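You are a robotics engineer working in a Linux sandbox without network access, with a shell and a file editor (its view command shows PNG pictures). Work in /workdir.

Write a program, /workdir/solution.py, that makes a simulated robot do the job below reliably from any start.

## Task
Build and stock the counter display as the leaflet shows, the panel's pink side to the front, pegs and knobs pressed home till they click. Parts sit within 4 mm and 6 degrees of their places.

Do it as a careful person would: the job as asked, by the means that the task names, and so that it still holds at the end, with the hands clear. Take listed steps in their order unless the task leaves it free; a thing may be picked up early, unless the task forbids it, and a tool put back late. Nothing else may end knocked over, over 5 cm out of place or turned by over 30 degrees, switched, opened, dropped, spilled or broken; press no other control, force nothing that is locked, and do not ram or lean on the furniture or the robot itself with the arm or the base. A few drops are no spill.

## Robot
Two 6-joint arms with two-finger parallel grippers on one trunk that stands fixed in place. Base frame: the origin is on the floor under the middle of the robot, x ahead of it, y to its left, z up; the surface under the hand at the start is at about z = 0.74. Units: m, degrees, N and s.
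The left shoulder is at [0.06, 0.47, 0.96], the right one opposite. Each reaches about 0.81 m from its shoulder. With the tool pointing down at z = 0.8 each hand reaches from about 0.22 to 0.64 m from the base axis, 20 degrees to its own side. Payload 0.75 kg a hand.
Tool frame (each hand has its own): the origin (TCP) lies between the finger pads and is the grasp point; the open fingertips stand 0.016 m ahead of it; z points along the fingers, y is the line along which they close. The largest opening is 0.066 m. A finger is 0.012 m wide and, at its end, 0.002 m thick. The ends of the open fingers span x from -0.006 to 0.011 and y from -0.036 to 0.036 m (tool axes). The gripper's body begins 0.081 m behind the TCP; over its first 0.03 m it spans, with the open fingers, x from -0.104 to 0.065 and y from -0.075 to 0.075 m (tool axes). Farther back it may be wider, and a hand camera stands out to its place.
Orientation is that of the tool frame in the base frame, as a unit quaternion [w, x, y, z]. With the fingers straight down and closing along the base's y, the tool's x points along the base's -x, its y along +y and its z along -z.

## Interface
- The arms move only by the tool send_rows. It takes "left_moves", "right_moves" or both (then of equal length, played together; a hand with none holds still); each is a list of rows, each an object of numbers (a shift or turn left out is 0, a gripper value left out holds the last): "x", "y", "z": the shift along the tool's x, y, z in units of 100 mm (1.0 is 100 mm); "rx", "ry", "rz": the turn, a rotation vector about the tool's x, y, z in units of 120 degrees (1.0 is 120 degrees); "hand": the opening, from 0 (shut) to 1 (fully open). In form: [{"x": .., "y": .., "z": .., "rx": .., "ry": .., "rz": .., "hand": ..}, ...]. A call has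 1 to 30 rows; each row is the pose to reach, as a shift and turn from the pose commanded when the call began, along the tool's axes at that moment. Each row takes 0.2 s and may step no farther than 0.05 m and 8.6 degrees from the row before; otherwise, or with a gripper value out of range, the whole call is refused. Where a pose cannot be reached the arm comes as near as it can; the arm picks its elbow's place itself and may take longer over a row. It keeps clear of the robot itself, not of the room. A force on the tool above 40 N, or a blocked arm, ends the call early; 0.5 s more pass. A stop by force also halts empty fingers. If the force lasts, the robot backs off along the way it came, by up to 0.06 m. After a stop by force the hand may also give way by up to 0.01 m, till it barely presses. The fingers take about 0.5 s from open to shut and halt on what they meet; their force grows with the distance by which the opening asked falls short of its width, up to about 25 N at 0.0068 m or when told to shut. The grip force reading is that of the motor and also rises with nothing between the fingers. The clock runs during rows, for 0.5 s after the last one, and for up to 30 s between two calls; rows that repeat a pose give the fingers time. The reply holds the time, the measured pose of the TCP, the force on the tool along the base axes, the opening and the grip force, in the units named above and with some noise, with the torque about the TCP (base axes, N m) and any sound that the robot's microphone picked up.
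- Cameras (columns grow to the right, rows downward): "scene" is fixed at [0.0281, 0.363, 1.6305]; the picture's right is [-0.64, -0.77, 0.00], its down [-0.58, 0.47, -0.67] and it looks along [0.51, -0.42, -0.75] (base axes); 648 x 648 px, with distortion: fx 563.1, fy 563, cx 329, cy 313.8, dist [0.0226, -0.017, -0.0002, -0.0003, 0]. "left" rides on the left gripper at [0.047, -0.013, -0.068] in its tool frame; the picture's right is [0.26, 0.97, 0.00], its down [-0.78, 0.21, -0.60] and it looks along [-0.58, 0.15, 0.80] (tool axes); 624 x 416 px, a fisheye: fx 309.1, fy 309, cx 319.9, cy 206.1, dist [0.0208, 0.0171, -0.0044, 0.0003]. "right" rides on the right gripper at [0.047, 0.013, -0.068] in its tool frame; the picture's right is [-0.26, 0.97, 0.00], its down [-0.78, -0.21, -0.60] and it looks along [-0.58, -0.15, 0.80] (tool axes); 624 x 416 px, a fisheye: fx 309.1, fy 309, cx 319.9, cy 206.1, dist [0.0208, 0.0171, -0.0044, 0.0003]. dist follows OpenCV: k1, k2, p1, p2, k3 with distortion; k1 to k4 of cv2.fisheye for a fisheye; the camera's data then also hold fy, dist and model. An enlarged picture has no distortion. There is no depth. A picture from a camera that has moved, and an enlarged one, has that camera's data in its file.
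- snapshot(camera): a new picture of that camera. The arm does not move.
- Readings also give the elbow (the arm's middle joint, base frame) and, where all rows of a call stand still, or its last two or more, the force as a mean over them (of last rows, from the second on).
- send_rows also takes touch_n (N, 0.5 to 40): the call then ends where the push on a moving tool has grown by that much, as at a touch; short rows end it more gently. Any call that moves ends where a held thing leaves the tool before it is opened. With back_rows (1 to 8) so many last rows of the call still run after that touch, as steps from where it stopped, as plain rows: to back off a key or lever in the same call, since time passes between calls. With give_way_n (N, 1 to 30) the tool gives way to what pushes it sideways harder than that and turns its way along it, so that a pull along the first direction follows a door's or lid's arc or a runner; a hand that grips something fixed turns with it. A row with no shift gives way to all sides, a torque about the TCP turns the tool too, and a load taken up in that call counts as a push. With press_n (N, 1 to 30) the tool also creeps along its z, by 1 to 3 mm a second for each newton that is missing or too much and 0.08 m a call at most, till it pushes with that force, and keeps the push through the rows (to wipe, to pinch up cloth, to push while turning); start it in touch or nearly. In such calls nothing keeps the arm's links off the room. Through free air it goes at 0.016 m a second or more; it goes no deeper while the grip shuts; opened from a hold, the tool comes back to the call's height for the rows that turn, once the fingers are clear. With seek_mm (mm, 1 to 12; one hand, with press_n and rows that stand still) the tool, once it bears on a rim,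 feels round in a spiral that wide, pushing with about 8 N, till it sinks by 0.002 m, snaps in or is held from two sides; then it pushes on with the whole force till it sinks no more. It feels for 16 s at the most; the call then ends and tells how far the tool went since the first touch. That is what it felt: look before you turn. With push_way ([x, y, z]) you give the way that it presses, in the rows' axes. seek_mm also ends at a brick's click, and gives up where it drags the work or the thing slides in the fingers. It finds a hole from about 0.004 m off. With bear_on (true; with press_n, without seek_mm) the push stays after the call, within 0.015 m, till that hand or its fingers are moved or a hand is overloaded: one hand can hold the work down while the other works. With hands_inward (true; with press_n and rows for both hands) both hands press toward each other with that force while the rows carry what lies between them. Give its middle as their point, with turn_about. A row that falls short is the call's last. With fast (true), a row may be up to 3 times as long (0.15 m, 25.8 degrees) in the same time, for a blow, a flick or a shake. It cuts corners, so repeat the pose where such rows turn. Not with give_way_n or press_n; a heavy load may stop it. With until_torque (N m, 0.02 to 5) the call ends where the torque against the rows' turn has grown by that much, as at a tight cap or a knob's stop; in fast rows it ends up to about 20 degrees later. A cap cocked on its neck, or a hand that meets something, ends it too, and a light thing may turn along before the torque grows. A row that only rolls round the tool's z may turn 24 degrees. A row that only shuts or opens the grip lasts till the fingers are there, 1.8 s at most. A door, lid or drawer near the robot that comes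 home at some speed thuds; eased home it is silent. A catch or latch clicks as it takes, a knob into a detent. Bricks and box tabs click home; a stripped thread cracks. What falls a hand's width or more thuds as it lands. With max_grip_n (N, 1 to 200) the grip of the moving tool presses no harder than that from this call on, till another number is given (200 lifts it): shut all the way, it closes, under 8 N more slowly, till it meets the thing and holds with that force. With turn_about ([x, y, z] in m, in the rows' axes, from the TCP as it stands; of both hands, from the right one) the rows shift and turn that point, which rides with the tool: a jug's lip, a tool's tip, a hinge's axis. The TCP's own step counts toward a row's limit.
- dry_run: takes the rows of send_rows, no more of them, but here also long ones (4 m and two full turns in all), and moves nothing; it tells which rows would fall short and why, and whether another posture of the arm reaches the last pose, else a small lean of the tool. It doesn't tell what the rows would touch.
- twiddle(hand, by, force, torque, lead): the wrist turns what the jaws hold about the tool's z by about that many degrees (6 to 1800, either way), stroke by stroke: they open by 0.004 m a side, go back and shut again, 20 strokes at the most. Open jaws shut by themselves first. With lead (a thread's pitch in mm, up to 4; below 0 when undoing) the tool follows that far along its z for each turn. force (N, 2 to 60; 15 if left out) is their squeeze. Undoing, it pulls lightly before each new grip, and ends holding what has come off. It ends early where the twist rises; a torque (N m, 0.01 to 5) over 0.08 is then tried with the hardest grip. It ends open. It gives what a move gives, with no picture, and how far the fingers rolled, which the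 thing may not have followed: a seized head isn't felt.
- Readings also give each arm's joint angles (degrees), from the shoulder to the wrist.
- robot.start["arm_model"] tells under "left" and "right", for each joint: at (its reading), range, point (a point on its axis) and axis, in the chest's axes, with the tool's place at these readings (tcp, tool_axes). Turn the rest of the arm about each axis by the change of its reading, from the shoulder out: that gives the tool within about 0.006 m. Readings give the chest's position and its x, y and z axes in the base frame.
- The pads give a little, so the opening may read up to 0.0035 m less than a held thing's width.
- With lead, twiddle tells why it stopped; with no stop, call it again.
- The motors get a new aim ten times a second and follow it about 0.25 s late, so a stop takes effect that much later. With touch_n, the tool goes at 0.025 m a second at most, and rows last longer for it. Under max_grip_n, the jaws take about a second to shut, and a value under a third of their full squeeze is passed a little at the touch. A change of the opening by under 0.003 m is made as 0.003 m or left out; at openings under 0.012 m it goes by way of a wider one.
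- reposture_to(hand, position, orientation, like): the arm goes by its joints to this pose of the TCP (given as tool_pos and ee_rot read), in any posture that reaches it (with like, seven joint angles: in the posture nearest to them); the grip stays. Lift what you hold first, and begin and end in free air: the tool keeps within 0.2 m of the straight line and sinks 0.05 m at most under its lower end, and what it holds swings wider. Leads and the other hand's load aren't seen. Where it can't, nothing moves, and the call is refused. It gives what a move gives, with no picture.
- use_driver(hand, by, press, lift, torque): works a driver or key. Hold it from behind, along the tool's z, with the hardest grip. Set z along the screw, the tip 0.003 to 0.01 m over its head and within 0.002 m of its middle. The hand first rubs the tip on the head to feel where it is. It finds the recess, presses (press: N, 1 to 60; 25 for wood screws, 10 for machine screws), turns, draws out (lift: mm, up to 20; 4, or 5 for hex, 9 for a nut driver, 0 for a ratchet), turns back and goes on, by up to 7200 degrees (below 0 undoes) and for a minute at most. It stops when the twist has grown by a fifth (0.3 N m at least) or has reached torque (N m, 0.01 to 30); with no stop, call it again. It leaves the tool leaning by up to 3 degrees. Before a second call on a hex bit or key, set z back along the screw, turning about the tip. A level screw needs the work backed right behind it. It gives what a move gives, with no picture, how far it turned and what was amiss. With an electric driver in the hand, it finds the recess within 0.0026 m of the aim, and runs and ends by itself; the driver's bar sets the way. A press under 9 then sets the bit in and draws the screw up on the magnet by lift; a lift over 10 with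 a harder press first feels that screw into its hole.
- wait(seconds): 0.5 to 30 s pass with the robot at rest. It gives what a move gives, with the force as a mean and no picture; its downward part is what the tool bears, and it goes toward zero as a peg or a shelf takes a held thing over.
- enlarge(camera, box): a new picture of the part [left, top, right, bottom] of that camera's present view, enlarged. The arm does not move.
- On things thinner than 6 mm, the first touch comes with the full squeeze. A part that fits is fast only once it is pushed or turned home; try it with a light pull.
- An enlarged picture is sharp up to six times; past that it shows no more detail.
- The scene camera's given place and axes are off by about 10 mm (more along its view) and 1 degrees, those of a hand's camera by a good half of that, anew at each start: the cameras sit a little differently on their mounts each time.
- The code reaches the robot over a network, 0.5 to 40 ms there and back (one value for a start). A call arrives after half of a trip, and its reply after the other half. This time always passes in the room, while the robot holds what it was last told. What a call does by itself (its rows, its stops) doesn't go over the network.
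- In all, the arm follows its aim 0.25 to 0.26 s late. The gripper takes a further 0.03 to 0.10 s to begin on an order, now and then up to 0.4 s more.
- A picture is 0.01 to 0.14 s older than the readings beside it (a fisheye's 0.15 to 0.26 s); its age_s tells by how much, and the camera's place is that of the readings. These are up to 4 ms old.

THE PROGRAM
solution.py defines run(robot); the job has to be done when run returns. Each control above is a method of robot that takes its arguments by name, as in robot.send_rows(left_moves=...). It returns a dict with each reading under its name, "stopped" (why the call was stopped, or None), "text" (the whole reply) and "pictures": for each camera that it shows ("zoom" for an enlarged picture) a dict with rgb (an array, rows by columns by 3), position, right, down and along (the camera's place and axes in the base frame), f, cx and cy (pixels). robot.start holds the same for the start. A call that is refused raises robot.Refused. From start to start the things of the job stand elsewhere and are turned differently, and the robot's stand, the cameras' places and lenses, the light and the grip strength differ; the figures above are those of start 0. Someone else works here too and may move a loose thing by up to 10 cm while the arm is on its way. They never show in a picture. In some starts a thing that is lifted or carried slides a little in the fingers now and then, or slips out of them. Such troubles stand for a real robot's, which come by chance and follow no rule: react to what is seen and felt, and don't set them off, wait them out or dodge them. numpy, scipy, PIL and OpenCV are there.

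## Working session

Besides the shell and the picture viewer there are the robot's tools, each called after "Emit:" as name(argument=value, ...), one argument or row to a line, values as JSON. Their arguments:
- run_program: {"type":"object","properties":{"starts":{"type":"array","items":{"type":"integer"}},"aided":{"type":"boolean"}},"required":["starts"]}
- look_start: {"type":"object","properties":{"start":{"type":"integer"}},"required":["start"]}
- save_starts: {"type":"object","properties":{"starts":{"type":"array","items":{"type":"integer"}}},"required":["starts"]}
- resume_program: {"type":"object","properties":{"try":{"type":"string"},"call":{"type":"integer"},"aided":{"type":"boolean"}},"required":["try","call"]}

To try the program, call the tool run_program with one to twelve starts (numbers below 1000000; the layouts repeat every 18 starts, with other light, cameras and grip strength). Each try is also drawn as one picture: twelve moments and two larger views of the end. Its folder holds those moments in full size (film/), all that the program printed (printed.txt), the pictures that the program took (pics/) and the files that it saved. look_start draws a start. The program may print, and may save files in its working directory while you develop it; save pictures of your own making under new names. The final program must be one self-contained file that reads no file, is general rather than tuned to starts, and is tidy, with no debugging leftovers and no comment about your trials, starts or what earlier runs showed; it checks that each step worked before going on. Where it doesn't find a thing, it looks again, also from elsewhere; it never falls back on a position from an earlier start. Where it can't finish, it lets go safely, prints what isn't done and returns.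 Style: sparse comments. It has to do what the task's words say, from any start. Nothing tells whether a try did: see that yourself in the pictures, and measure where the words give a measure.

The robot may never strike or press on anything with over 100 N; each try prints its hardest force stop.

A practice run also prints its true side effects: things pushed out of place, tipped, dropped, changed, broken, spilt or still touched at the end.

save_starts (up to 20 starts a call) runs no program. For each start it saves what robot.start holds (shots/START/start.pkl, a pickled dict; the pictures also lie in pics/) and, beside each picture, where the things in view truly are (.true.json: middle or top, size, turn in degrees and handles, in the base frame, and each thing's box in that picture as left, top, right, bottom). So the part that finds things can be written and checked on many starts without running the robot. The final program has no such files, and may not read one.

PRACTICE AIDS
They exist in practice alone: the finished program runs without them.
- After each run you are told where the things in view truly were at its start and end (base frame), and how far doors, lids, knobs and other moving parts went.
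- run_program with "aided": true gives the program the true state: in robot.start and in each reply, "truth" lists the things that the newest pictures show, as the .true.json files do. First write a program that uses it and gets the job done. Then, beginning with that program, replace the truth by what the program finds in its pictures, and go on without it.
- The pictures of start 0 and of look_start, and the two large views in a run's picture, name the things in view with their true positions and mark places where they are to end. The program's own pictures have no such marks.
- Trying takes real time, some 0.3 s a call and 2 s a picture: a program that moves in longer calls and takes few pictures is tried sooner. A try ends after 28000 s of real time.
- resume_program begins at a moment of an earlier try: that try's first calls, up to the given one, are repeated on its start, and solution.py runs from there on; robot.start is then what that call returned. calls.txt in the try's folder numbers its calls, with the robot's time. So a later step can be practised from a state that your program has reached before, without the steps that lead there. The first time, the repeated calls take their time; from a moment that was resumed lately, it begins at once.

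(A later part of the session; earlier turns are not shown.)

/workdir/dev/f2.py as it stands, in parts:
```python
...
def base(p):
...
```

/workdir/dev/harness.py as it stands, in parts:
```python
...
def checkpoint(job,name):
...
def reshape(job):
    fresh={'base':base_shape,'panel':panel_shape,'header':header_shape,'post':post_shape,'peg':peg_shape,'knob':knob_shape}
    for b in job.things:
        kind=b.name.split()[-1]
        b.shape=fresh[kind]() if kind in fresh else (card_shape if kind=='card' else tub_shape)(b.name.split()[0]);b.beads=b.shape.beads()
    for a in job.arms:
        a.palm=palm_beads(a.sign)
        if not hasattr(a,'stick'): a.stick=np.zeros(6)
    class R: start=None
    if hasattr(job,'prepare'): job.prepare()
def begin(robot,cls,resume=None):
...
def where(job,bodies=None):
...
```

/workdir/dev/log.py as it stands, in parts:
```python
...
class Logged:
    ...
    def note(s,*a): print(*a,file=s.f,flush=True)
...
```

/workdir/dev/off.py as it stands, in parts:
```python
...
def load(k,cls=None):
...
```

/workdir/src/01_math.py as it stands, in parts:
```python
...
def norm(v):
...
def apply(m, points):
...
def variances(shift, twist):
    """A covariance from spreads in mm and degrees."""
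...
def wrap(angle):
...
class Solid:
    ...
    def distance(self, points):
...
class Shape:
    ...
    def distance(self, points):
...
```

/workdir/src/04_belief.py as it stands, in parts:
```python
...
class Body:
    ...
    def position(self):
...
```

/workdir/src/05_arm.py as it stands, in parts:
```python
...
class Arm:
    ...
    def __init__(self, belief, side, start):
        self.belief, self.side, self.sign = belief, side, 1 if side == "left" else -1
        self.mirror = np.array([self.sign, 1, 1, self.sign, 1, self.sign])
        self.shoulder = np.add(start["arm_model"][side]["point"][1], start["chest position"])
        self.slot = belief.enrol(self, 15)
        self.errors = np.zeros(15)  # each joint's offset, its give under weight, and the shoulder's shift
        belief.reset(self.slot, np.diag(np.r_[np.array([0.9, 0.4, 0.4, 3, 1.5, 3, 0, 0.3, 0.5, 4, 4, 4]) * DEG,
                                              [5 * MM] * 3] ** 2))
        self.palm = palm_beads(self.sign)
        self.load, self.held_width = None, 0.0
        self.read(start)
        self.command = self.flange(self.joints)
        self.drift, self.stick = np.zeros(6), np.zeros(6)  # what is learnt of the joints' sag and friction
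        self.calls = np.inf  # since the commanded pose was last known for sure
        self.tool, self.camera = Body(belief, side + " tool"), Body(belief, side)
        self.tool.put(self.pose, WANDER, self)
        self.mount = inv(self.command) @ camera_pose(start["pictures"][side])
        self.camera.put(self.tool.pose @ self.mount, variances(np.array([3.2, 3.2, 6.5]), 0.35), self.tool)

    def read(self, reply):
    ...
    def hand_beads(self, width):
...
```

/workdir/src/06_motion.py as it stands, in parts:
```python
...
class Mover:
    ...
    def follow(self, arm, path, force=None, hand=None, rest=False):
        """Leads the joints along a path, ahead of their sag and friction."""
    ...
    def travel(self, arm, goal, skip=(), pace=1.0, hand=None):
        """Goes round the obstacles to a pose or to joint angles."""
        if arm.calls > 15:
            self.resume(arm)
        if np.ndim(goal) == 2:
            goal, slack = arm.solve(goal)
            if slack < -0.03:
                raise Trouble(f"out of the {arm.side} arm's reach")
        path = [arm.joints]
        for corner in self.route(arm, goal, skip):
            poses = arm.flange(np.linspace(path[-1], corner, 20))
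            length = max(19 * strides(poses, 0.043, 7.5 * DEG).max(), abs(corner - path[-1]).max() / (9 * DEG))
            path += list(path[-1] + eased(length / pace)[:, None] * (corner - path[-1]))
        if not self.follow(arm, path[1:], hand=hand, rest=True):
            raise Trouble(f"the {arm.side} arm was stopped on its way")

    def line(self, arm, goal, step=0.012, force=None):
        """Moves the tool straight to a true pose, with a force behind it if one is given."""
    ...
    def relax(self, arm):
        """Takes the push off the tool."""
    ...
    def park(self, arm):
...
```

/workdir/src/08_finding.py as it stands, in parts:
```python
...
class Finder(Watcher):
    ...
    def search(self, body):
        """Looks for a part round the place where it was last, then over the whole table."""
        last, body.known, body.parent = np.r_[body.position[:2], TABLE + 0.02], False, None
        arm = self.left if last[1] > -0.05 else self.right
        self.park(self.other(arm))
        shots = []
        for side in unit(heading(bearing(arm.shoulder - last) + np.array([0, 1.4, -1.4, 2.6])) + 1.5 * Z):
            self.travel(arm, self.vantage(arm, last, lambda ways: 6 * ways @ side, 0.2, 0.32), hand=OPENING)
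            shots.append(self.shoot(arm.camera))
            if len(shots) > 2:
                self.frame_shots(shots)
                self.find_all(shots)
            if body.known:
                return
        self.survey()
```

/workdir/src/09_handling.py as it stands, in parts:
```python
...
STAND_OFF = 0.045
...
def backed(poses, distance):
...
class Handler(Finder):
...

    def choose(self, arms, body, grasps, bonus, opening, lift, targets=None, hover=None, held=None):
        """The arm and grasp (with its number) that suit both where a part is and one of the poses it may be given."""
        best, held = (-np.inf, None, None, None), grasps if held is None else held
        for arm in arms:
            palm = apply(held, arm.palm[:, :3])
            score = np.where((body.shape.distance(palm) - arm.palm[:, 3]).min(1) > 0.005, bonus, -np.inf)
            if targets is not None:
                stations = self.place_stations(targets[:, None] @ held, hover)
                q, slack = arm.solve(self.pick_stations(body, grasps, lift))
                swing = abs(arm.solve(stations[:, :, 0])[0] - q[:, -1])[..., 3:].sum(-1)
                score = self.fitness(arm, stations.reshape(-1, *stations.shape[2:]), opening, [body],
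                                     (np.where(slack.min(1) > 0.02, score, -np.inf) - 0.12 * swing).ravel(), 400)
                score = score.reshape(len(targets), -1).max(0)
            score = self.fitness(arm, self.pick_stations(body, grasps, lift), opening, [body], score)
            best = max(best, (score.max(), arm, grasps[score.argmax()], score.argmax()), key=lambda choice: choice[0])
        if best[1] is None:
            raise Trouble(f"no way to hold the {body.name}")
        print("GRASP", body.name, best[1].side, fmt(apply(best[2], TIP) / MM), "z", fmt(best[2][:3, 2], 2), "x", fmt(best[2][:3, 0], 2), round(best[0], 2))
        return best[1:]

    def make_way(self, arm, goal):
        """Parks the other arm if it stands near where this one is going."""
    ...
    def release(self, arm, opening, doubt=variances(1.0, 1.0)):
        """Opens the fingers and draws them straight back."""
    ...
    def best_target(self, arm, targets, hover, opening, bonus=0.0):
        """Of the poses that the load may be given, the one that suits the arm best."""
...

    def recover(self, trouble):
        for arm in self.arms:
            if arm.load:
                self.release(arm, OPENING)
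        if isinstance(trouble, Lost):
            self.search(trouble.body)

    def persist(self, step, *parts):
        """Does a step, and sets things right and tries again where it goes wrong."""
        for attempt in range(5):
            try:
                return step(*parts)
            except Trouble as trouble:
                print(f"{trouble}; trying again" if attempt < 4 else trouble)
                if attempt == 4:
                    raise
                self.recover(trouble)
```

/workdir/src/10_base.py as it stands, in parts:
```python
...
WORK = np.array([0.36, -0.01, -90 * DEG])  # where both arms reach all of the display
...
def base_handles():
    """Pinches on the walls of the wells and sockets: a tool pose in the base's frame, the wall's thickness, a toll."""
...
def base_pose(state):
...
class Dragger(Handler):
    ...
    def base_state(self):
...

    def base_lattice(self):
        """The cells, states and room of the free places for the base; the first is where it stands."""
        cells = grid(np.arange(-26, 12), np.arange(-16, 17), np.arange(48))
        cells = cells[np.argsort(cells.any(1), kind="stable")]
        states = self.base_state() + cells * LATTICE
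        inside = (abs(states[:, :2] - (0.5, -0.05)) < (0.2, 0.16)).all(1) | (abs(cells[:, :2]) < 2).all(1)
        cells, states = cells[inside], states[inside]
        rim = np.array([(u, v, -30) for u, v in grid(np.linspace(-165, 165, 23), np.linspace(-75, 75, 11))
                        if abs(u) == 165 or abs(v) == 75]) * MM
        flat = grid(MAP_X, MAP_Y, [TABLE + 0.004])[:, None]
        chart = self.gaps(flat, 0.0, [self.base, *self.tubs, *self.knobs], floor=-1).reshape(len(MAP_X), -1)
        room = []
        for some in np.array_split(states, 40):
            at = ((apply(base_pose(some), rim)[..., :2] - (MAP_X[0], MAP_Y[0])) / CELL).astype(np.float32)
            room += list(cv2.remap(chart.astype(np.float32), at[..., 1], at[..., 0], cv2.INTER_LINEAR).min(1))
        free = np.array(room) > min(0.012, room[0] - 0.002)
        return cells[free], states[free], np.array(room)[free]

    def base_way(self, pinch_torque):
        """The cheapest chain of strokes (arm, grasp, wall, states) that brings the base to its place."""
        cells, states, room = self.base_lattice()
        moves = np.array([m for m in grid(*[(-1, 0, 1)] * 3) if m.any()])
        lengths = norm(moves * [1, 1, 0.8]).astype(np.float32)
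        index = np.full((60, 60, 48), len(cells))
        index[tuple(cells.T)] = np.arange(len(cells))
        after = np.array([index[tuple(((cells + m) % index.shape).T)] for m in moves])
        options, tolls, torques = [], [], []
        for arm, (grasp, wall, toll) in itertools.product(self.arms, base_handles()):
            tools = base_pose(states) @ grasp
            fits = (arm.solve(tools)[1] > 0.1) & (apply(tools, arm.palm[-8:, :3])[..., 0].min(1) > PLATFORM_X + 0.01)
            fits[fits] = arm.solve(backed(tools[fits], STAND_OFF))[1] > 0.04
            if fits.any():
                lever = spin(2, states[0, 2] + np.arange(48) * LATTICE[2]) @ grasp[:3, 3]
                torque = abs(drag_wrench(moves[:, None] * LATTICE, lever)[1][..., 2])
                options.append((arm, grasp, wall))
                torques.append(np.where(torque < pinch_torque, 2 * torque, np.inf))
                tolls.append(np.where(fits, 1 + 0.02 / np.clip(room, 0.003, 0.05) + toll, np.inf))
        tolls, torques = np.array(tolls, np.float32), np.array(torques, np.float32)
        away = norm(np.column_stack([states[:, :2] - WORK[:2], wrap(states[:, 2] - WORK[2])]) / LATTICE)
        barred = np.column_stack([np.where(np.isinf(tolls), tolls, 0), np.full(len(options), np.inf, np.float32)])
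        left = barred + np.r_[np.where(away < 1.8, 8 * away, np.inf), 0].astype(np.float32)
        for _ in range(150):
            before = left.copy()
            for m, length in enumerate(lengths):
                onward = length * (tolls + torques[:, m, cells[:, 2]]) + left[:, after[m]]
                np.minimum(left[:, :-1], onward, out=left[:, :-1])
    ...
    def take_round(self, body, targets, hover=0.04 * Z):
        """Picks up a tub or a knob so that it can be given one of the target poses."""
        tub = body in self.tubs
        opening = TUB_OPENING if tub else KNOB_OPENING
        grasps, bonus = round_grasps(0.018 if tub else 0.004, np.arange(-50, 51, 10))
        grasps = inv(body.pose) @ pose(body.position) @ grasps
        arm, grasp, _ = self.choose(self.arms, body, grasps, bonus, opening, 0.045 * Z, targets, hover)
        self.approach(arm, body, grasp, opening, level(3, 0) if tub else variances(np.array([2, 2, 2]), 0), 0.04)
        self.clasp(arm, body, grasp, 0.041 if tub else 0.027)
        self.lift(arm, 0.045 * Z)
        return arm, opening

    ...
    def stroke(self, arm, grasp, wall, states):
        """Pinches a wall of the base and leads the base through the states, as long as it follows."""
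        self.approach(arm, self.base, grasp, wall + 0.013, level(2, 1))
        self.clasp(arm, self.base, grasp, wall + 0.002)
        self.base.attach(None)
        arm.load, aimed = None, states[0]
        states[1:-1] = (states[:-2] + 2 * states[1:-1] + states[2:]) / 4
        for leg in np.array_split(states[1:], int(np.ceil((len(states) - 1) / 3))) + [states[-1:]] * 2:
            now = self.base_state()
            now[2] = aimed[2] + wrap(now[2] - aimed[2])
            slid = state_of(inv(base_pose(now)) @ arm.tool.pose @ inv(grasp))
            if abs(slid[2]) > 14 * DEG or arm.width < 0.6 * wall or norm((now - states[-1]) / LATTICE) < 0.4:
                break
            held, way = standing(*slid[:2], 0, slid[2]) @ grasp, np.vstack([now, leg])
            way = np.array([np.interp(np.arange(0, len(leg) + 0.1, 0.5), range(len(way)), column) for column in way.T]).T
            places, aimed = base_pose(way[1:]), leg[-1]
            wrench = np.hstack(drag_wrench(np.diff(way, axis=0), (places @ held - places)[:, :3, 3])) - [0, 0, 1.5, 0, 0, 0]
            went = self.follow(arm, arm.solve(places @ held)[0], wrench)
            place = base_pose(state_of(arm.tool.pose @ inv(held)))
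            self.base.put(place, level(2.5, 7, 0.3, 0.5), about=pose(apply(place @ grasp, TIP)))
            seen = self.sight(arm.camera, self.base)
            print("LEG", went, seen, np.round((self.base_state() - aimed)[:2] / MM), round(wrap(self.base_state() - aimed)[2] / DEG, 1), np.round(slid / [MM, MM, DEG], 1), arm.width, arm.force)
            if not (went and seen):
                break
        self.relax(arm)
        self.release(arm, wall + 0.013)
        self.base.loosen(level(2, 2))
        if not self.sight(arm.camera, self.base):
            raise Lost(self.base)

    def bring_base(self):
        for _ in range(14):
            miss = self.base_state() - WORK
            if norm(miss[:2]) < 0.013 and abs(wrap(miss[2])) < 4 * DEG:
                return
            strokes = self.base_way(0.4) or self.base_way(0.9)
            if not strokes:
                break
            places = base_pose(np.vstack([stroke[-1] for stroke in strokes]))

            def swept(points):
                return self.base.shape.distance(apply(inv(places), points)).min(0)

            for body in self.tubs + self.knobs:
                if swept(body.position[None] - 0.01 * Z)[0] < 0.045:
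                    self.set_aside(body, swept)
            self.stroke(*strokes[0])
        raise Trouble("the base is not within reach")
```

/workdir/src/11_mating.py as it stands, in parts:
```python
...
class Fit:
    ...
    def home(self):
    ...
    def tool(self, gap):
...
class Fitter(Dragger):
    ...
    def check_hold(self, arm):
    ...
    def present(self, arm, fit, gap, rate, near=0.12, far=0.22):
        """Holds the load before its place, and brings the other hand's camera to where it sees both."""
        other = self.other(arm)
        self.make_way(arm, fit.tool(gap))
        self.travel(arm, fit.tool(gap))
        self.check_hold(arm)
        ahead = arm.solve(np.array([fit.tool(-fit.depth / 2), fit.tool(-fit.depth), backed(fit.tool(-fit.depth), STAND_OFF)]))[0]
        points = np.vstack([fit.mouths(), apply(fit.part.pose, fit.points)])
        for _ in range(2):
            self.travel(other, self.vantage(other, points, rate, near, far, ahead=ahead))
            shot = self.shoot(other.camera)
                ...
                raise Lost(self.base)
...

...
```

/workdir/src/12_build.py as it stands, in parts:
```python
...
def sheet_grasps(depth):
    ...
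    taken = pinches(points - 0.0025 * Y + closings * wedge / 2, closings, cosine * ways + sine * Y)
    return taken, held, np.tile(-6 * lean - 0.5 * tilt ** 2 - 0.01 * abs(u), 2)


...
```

View /workdir/v/c.png

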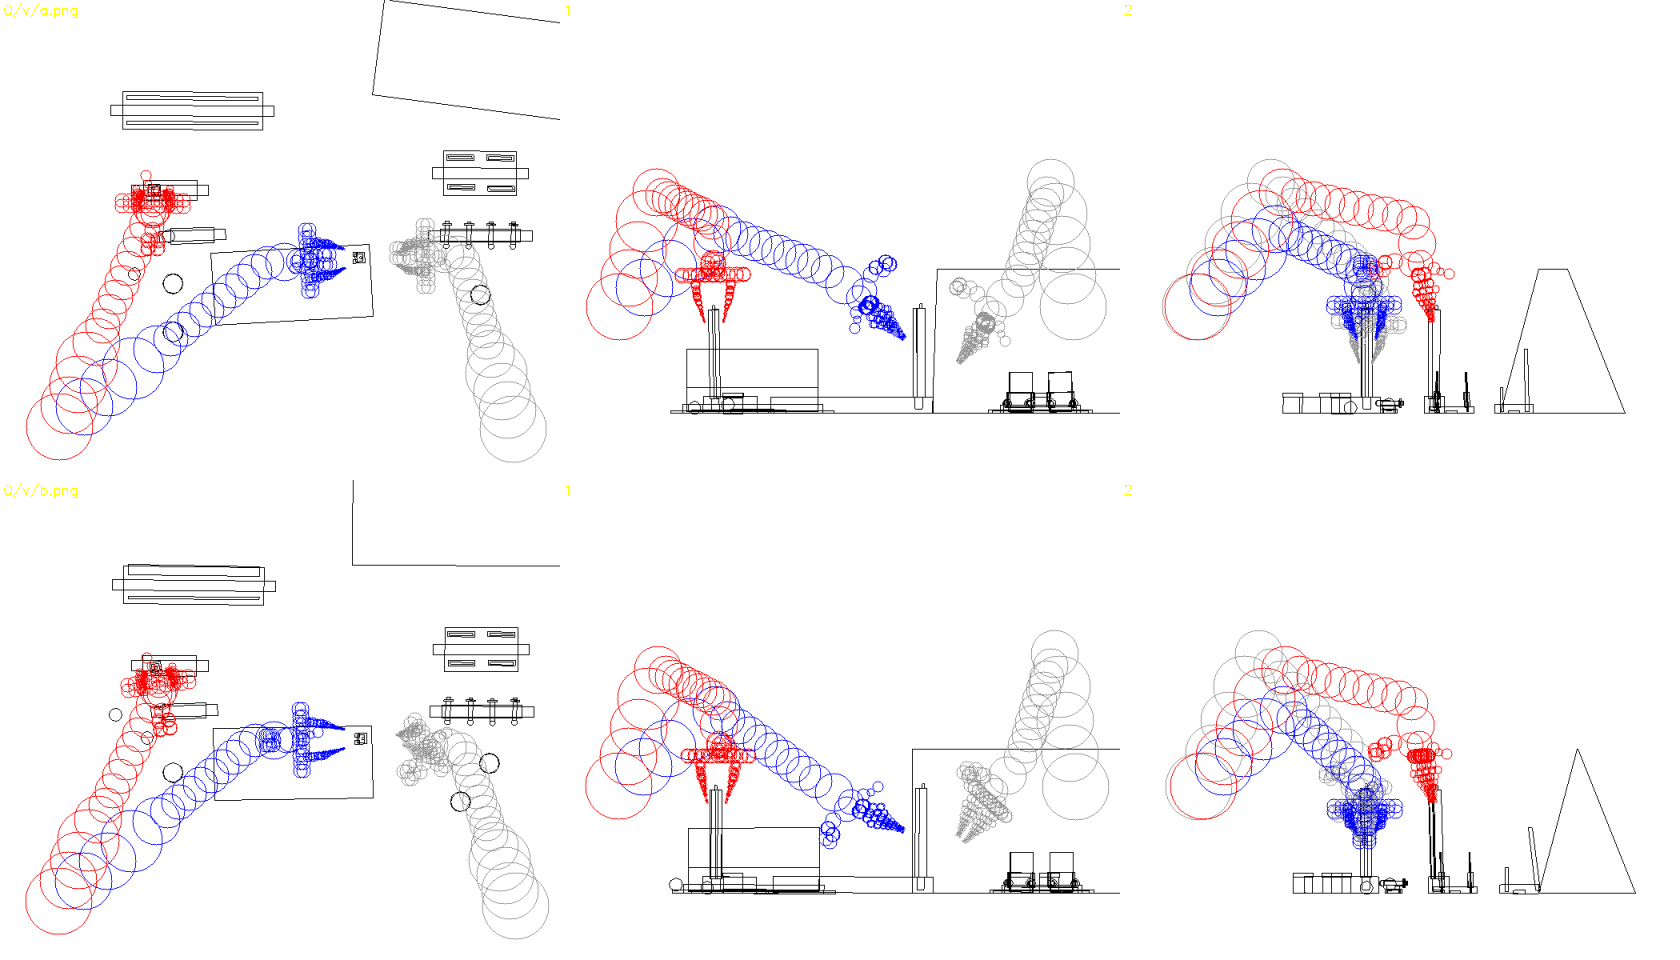

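```bash
cd /workdir; python3 - <<'EOF'
p='/workdir/src/09_handling.py';s=open(p).read()
s=s.replace('''            palm = apply(held, arm.palm[:, :3])
            score = np.where((body.shape.distance(palm) - arm.palm[:, 3]).min(1) > 0.005, bonus, -np.inf)
''','''            score, hand = bonus, arm.hand_beads(opening)[::3]
            for poses, beads, room in ((held, arm.palm, 0.005), (backed(grasps, STAND_OFF), hand, 0.012)):
                gaps = body.shape.distance(apply(poses, beads[:, :3])) - beads[:, 3]
                score = np.where(gaps.min(1) > room, score, -np.inf)
''')
s=s.replace("0.12 * swing","0.06 * swing")
open(p,'w').write(s)
EOF
cd dev; python3 t2.py
```

```text
GRASP post left [0.9 0.0 -110.0] z [-0.87 0.00 -0.50] x [-0.50 0.00 0.87] 0.75
       route left 2 1.11 0.86 0.4
       route left 3 1.03 0.78 0.9
     [50 46 73 80 31 79] [0.38 -0.31 0.87] 1.7
GRASP post left [3.9 0.0 -30.0] z [0.00 0.00 -1.00] x [1.00 0.00 0.00] 0.79
       route left 2 0.61 0.52 0.4
       route left 2 0.43 0.43 0.3
       route right 4 1.01 0.84 0.7
     [45 22 73 -0 83 137] [0.26 0.07 0.88] 1.8
GRASP panel left [8.5 3.2 -10.9] z [0.52 0.41 -0.75] x [-0.82 -0.00 -0.57] -3.3
       route left 2 0.77 0.71 0.3
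       route right 2 0.98 0.97 0.3
       route left 2 0.44 0.4 0.3
       route right 2 0.84 0.8 0.3
     [46 27 81 31 46 -58] [0.23 -0.09 1.03] 1.6
GRASP header left [-10.7 2.2 -11.8] z [0.48 0.28 -0.83] x [-0.87 0.00 -0.50] -1.78
       route left 3 0.49 0.47 0.2
       route left 2 0.45 0.44 0.3
     [46 24 74 22 58 -50] [0.21 -0.06 1.06] 1.0
GRASP post left [0.9 0.0 -110.0] z [-0.87 0.00 -0.50] x [-0.50 0.00 0.87] 0.72
       route left 2 0.64 0.62 0.4
       route left 2 0.87 0.78 1.0
     [50 47 72 77 32 85] [0.33 -0.30 0.87] 1.9
GRASP post left [3.9 0.0 -30.0] z [0.00 0.00 -1.00] x [1.00 0.00 0.00] 0.77
       route left 2 0.65 0.52 0.2
       route left 2 0.43 0.43 0.3
       route right 4 0.82 0.63 0.7
     [45 24 71 -2 85 141] [0.37 -0.00 0.87] 1.7
GRASP panel left [7.8 3.7 -9.9] z [0.49 0.53 -0.69] x [-0.82 0.00 -0.57] -4.3
       route left 2 0.76 0.7 0.3
       route right 2 0.98 0.92 0.3
       route left 3 0.4 0.4 0.2
     [46 28 79 28 48 -54] [0.22 -0.07 1.04] 1.3
GRASP header left [-1.0 2.6 -11.6] z [0.55 0.31 -0.78] x [-0.82 0.00 -0.57] -1.93
       route left 2 0.47 0.45 0.3
       route left 2 0.48 0.44 0.3
       route right 2 0.88 0.86 0.2
     [45 24 76 26 55 -50] [0.22 -0.05 1.05] 1.3
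GRASP post left [0.9 0.0 -110.0] z [-0.87 0.00 -0.50] x [-0.50 0.00 0.87] 0.68
       route left 4 0.72 0.62 0.5
       route left 3 0.91 0.77 0.9
     [50 47 71 76 33 83] [0.39 -0.33 0.90] 1.8
GRASP post left [0.9 0.0 -30.0] z [-0.17 0.00 -0.98] x [-0.98 0.00 0.17] 0.79
       route left 2 0.73 0.72 0.3
       route left 2 0.41 0.36 0.3
       route right 3 1.01 0.68 0.8
     [50 33 56 -9 99 -39] [0.32 -0.02 0.90] 1.8
GRASP panel left [8.4 3.3 -10.7] z [0.52 0.44 -0.74] x [-0.82 0.00 -0.57] -3.76
       route left 3 0.57 0.47 0.2
       route left 2 0.49 0.41 0.3
     [46 29 78 28 49 -57] [0.18 -0.05 1.06] 1.0
GRASP header left [-10.8 2.4 -11.6] z [0.48 0.31 -0.82] x [-0.87 0.00 -0.50] -1.98
       route left 2 0.49 0.45 0.3
       route left 2 0.43 0.43 0.4
       route right 2 0.72 0.7 0.3
     [46 26 71 20 62 -49] [0.24 -0.09 1.05] 1.6
```

```bash
cd /workdir; python3 - <<'EOF'
p='/workdir/src/12_build.py';s=open(p).read()
s=s.replace("-6 * lean","-15 * lean")
open(p,'w').write(s)

p='/workdir/src/09_handling.py';s=open(p).read()
a=s.index("    def recover(self")
s=s[:a].rstrip()+"\n"
open(p,'w').write(s)

p='/workdir/src/06_motion.py';s=open(p).read()
s=s.replace("self.follow(arm, path[1:], hand=hand, rest=True)","self.follow(arm, path[1:], hand=None if arm.load else hand, rest=True)")
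open(p,'w').write(s)

p='/workdir/src/08_finding.py';s=open(p).read()
s=s.replace('''        arm = self.left if last[1] > -0.05 else self.right
''','''        arm = self.left if (last[1] > -0.05 or self.right.load) and not self.left.load else self.right
''')
open(p,'w').write(s)

p='/workdir/src/10_base.py';s=open(p).read()
s=s.replace('''        for arm, (grasp, wall, toll) in itertools.product(self.arms, base_handles()):
            tools = base_pose(states) @ grasp
''','''        others = [body for body in self.things + self.fixtures if body.parent is not self.base]
        for arm, (grasp, wall, toll) in itertools.product(self.arms, base_handles()):
            hand = arm.hand_beads(wall + 0.013)
            near = apply(self.base.pose @ np.array([grasp, backed(grasp, STAND_OFF)]), hand[:, :3])
            if arm.load or self.gaps(near, hand[:, 3], others, floor=-1).min() < 0.008:
                continue
            tools = base_pose(states) @ grasp
''')
s=s.replace('''        tolls, torques = np.array(tolls, np.float32)''','''        if not options:
            return None
        tolls, torques = np.array(tolls, np.float32)''')
s=s.replace("arm, grasp, _ = self.choose(self.arms, body,","arm, grasp, _ = self.choose(body,")
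open(p,'w').write(s)
p='/workdir/src/09_handling.py';s=open(p).read()
s=s.replace("def choose(self, arms, body,","def choose(self, body,").replace('''        for arm in arms:
            score, hand''','''        for arm in (arm for arm in self.arms if not arm.load):
            score, hand''')
open(p,'w').write(s)

p='/workdir/src/12_build.py';s=open(p).read()
s=s.replace("self.choose(self.arms, ","self.choose(")
s+='''
    def recover(self, trouble):
        for arm in self.arms:
            if arm.load and arm.way_out is not None:
                self.line(arm, arm.way_out, 0.006)
            arm.way_out = None
        if isinstance(trouble, Lost):
            self.search(trouble.body)
        elif not self.base_placed(2):
            for arm in self.arms:
                self.park(arm)
            self.bring_base()

    def persist(self, step, *parts):
        """Does a step, and sets things right and tries again where it goes wrong."""
        trouble = None
        for _ in range(6):
            try:
                if trouble:
                    self.recover(trouble)
                return step(*parts)
            except Trouble as new:
                trouble = new
                print(trouble)
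        raise trouble
'''
open(p,'w').write(s)
p='/workdir/src/10_base.py';s=open(p).read()
s=s.replace('''    def bring_base(self):
        for _ in range(14):
            miss = self.base_state() - WORK
            if norm(miss[:2]) < 0.013 and abs(wrap(miss[2])) < 4 * DEG:
                return
''','''    def base_placed(self, leniency=1):
        miss = self.base_state() - WORK
        return norm(miss[:2]) < 0.013 * leniency and abs(wrap(miss[2])) < 4 * DEG * leniency

    def bring_base(self):
        for _ in range(14):
            if self.base_placed():
                return
''')
s=s.replace("[self.base, *self.tubs, *self.knobs], floor=-1)","[self.base, *self.tubs, *self.knobs, *self.mounted()], floor=-1)")
s=s.replace("others = [body for body in self.things + self.fixtures if body.parent is not self.base]","others = [body for body in self.things + self.fixtures if body not in self.mounted()]")
s=s.replace("if swept(body.position[None] - 0.01 * Z)[0] < 0.045:","if not body.parent and swept(body.position[None] - 0.01 * Z)[0] < 0.045:")
s=s.replace('''    def base_lattice(self):''','''    def mounted(self):
        return [body for body in self.things if body.parent is self.base]

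    def base_lattice(self):''')
open(p,'w').write(s)
p='/workdir/src/05_arm.py';s=open(p).read()
s=s.replace("self.load, self.held_width = None, 0.0","self.load, self.held_width, self.way_out = None, 0.0, None")
open(p,'w').write(s)
p='/workdir/src/11_mating.py';s=open(p).read()
s=s.replace('''        self.make_way(arm, fit.tool(gap))
        self.travel(arm, fit.tool(gap))
        self.check_hold(arm)
''','''        self.best_target(arm, fit.home[None], -(fit.depth + gap) * fit.forward, arm.width)
        self.make_way(arm, fit.tool(gap))
        self.travel(arm, fit.tool(gap))
        self.check_hold(arm)
        arm.way_out = fit.tool(gap)
''')
s=s.replace('''        self.relax(arm)
        self.release(arm, opening, variances(1, 1))''','''        arm.way_out = None
        self.relax(arm)
        self.release(arm, opening, variances(1, 1))''')
open(p,'w').write(s)
p='/workdir/dev/harness.py';s=open(p).read()
s=s.replace("        if not hasattr(a,'stick'): a.stick=np.zeros(6)","        for k,v in (('stick',np.zeros(6)),('way_out',None),('held_width',a.width)):\n            if not hasattr(a,k): setattr(a,k,v)")
s+='''
def which(robot,names):
    """the checkpoint whose joints are those of this start"""
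    def far(n):
        job=pickle.load(open('/workdir/runs/'+n+'.pkl','rb'))[0]
        return sum(abs(np.delete(robot.start[a.side+'_joint angles'],2)*DEG*a.mirror-a.joints).sum() for a in job.arms)
    return min(names,key=far)
def steps(job,todo):
    for name,f,*a in todo:
        job.robot.note('STEP',name,'t=%s'%job.robot.last.get('t'))
        try: job.persist(f,*a)
        except Exception:
            job.robot.note(traceback.format_exc());print('FAILED',name,traceback.format_exc().splitlines()[-1]);return False
        checkpoint(job,name)
    return True
'''
open(p,'w').write(s)
EOF
cat > solution.py <<'EOF'
import sys; sys.path.insert(0,'/workdir/dev')
from harness import *
def run(robot):
    job=begin(robot,Builder,which(robot,['020_start%d/base'%k for k in (3,6,9)]));w=job
    w.posts.sort(key=lambda p:-p.position[1])
    steps(job,[('post1',w.stand_post,w.posts[1],1),('post2',w.stand_post,w.posts[0],-1),('panel',w.slide_sheet,w.panel,0,131)])
EOF
cd dev; python3 t2.py | grep -v route
```

```text
GRASP post left [0.9 0.0 -110.0] z [-0.87 0.00 -0.50] x [-0.50 0.00 0.87] 0.75
     [50 46 73 80 31 79] [0.38 -0.31 0.87] 1.7
GRASP post left [3.9 0.0 -30.0] z [0.00 0.00 -1.00] x [1.00 0.00 0.00] 0.79
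     [45 22 73 -0 83 137] [0.26 0.07 0.88] 1.7
GRASP panel left [8.5 3.2 -10.9] z [0.52 0.41 -0.75] x [-0.82 -0.00 -0.57] -7.07
     [46 27 81 31 46 -58] [0.23 -0.09 1.03] 1.6
GRASP header left [-10.7 2.2 -11.8] z [0.48 0.28 -0.83] x [-0.87 0.00 -0.50] -4.3
     [46 24 74 22 58 -50] [0.21 -0.06 1.06] 1.0
GRASP post left [0.9 0.0 -110.0] z [-0.87 0.00 -0.50] x [-0.50 0.00 0.87] 0.72
     [50 47 72 77 32 85] [0.33 -0.30 0.87] 1.7
GRASP post left [3.9 0.0 -30.0] z [0.00 0.00 -1.00] x [1.00 0.00 0.00] 0.77
     [45 24 71 -2 85 141] [0.37 -0.00 0.87] 1.6
GRASP panel left [7.8 3.7 -9.9] z [0.49 0.53 -0.69] x [-0.82 0.00 -0.57] -9.33
     [46 28 79 28 48 -54] [0.22 -0.07 1.04] 1.2
GRASP header left [-1.0 2.6 -11.6] z [0.55 0.31 -0.78] x [-0.82 0.00 -0.57] -4.76
     [45 24 76 26 55 -50] [0.22 -0.05 1.05] 1.3
GRASP post left [0.9 0.0 -110.0] z [-0.87 0.00 -0.50] x [-0.50 0.00 0.87] 0.68
     [50 47 71 76 33 83] [0.39 -0.33 0.90] 1.7
GRASP post left [0.9 0.0 -30.0] z [-0.17 0.00 -0.98] x [-0.98 0.00 0.17] 0.79
     [50 33 56 -9 99 -39] [0.32 -0.02 0.90] 1.6
GRASP panel left [8.4 3.3 -10.7] z [0.52 0.44 -0.74] x [-0.82 0.00 -0.57] -7.85
     [46 29 78 28 49 -57] [0.18 -0.05 1.06] 0.9
GRASP header left [-10.8 2.4 -11.6] z [0.48 0.31 -0.82] x [-0.87 0.00 -0.50] -4.81
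     [46 26 71 20 62 -49] [0.24 -0.09 1.05] 1.4
```

Emit:
resume_program(
  try="020_start3",
  call=121,
)

```text
start 3: the program ran to its end; ended at 340 s after 93 calls; force stops 0; side effects: show post is still touched; picture: runs/029_start3/film.png
truly, at the start (base frame, m): display base middle [0.566, -0.106, 0.757], turned -87.0 degrees; grooved post middle [0.555, 0.28, 0.854], turned -180.0 degrees; grooved post middle [0.555, 0.21, 0.854], turned -180.0 degrees; pink peg panel middle [0.746, 0.2, 0.81], turned -90.0 degrees; header sign middle [0.695, 0.2, 0.769], turned -90.0 degrees; red hair tie card middle [0.625, -0.442, 0.784], turned -90.0 degrees; yellow hair tie card middle [0.565, -0.358, 0.784], turned -90.0 degrees; blue hair tie card middle [0.625, -0.358, 0.784], turned -90.0 degrees; purple hair tie card middle [0.565, -0.442, 0.784], turned -90.0 degrees; black elastics tub middle [0.41, -0.153, 0.761], turned 78.0 degrees; orange elastics tub middle [0.589, 0.129, 0.761], turned -105.0 degrees; green elastics tub middle [0.328, -0.154, 0.761], turned -139.0 degrees; pink post knob middle [0.46, 0.248, 0.76], turned -90.0 degrees; pink post knob middle [0.361, 0.002, 0.752], turned 44.0 degrees; display peg middle [0.466, -0.331, 0.761], turned -90.0 degrees; display peg middle [0.466, -0.377, 0.761], turned -90.0 degrees
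truly, at the end (base frame, m): display base middle [0.336, -0.011, 0.757], turned -95.0 degrees; grooved post middle [0.555, 0.28, 0.854], turned -180.0 degrees; grooved post middle [0.408, -0.148, 0.869], turned 95.0 degrees; pink peg panel middle [0.746, 0.2, 0.81], turned -90.0 degrees; header sign middle [0.695, 0.2, 0.769], turned -90.0 degrees; red hair tie card middle [0.625, -0.442, 0.784], turned -90.0 degrees; yellow hair tie card middle [0.565, -0.358, 0.784], turned -90.0 degrees; blue hair tie card middle [0.625, -0.358, 0.784], turned -90.0 degrees; purple hair tie card middle [0.565, -0.442, 0.784], turned -90.0 degrees; black elastics tub middle [0.34, -0.32, 0.761], turned 18.0 degrees; orange elastics tub middle [0.379, 0.241, 0.761], turned -105.0 degrees; green elastics tub middle [0.261, -0.301, 0.761], turned -169.0 degrees; pink post knob middle [0.46, 0.248, 0.76], turned -90.0 degrees; pink post knob middle [0.28, 0.238, 0.752], turned -16.0 degrees; display peg middle [0.466, -0.331, 0.761], turned -90.0 degrees; display peg middle [0.466, -0.423, 0.761], turned -90.0 degrees
FAILED post1 lib.Trouble: no way to set the post down
```

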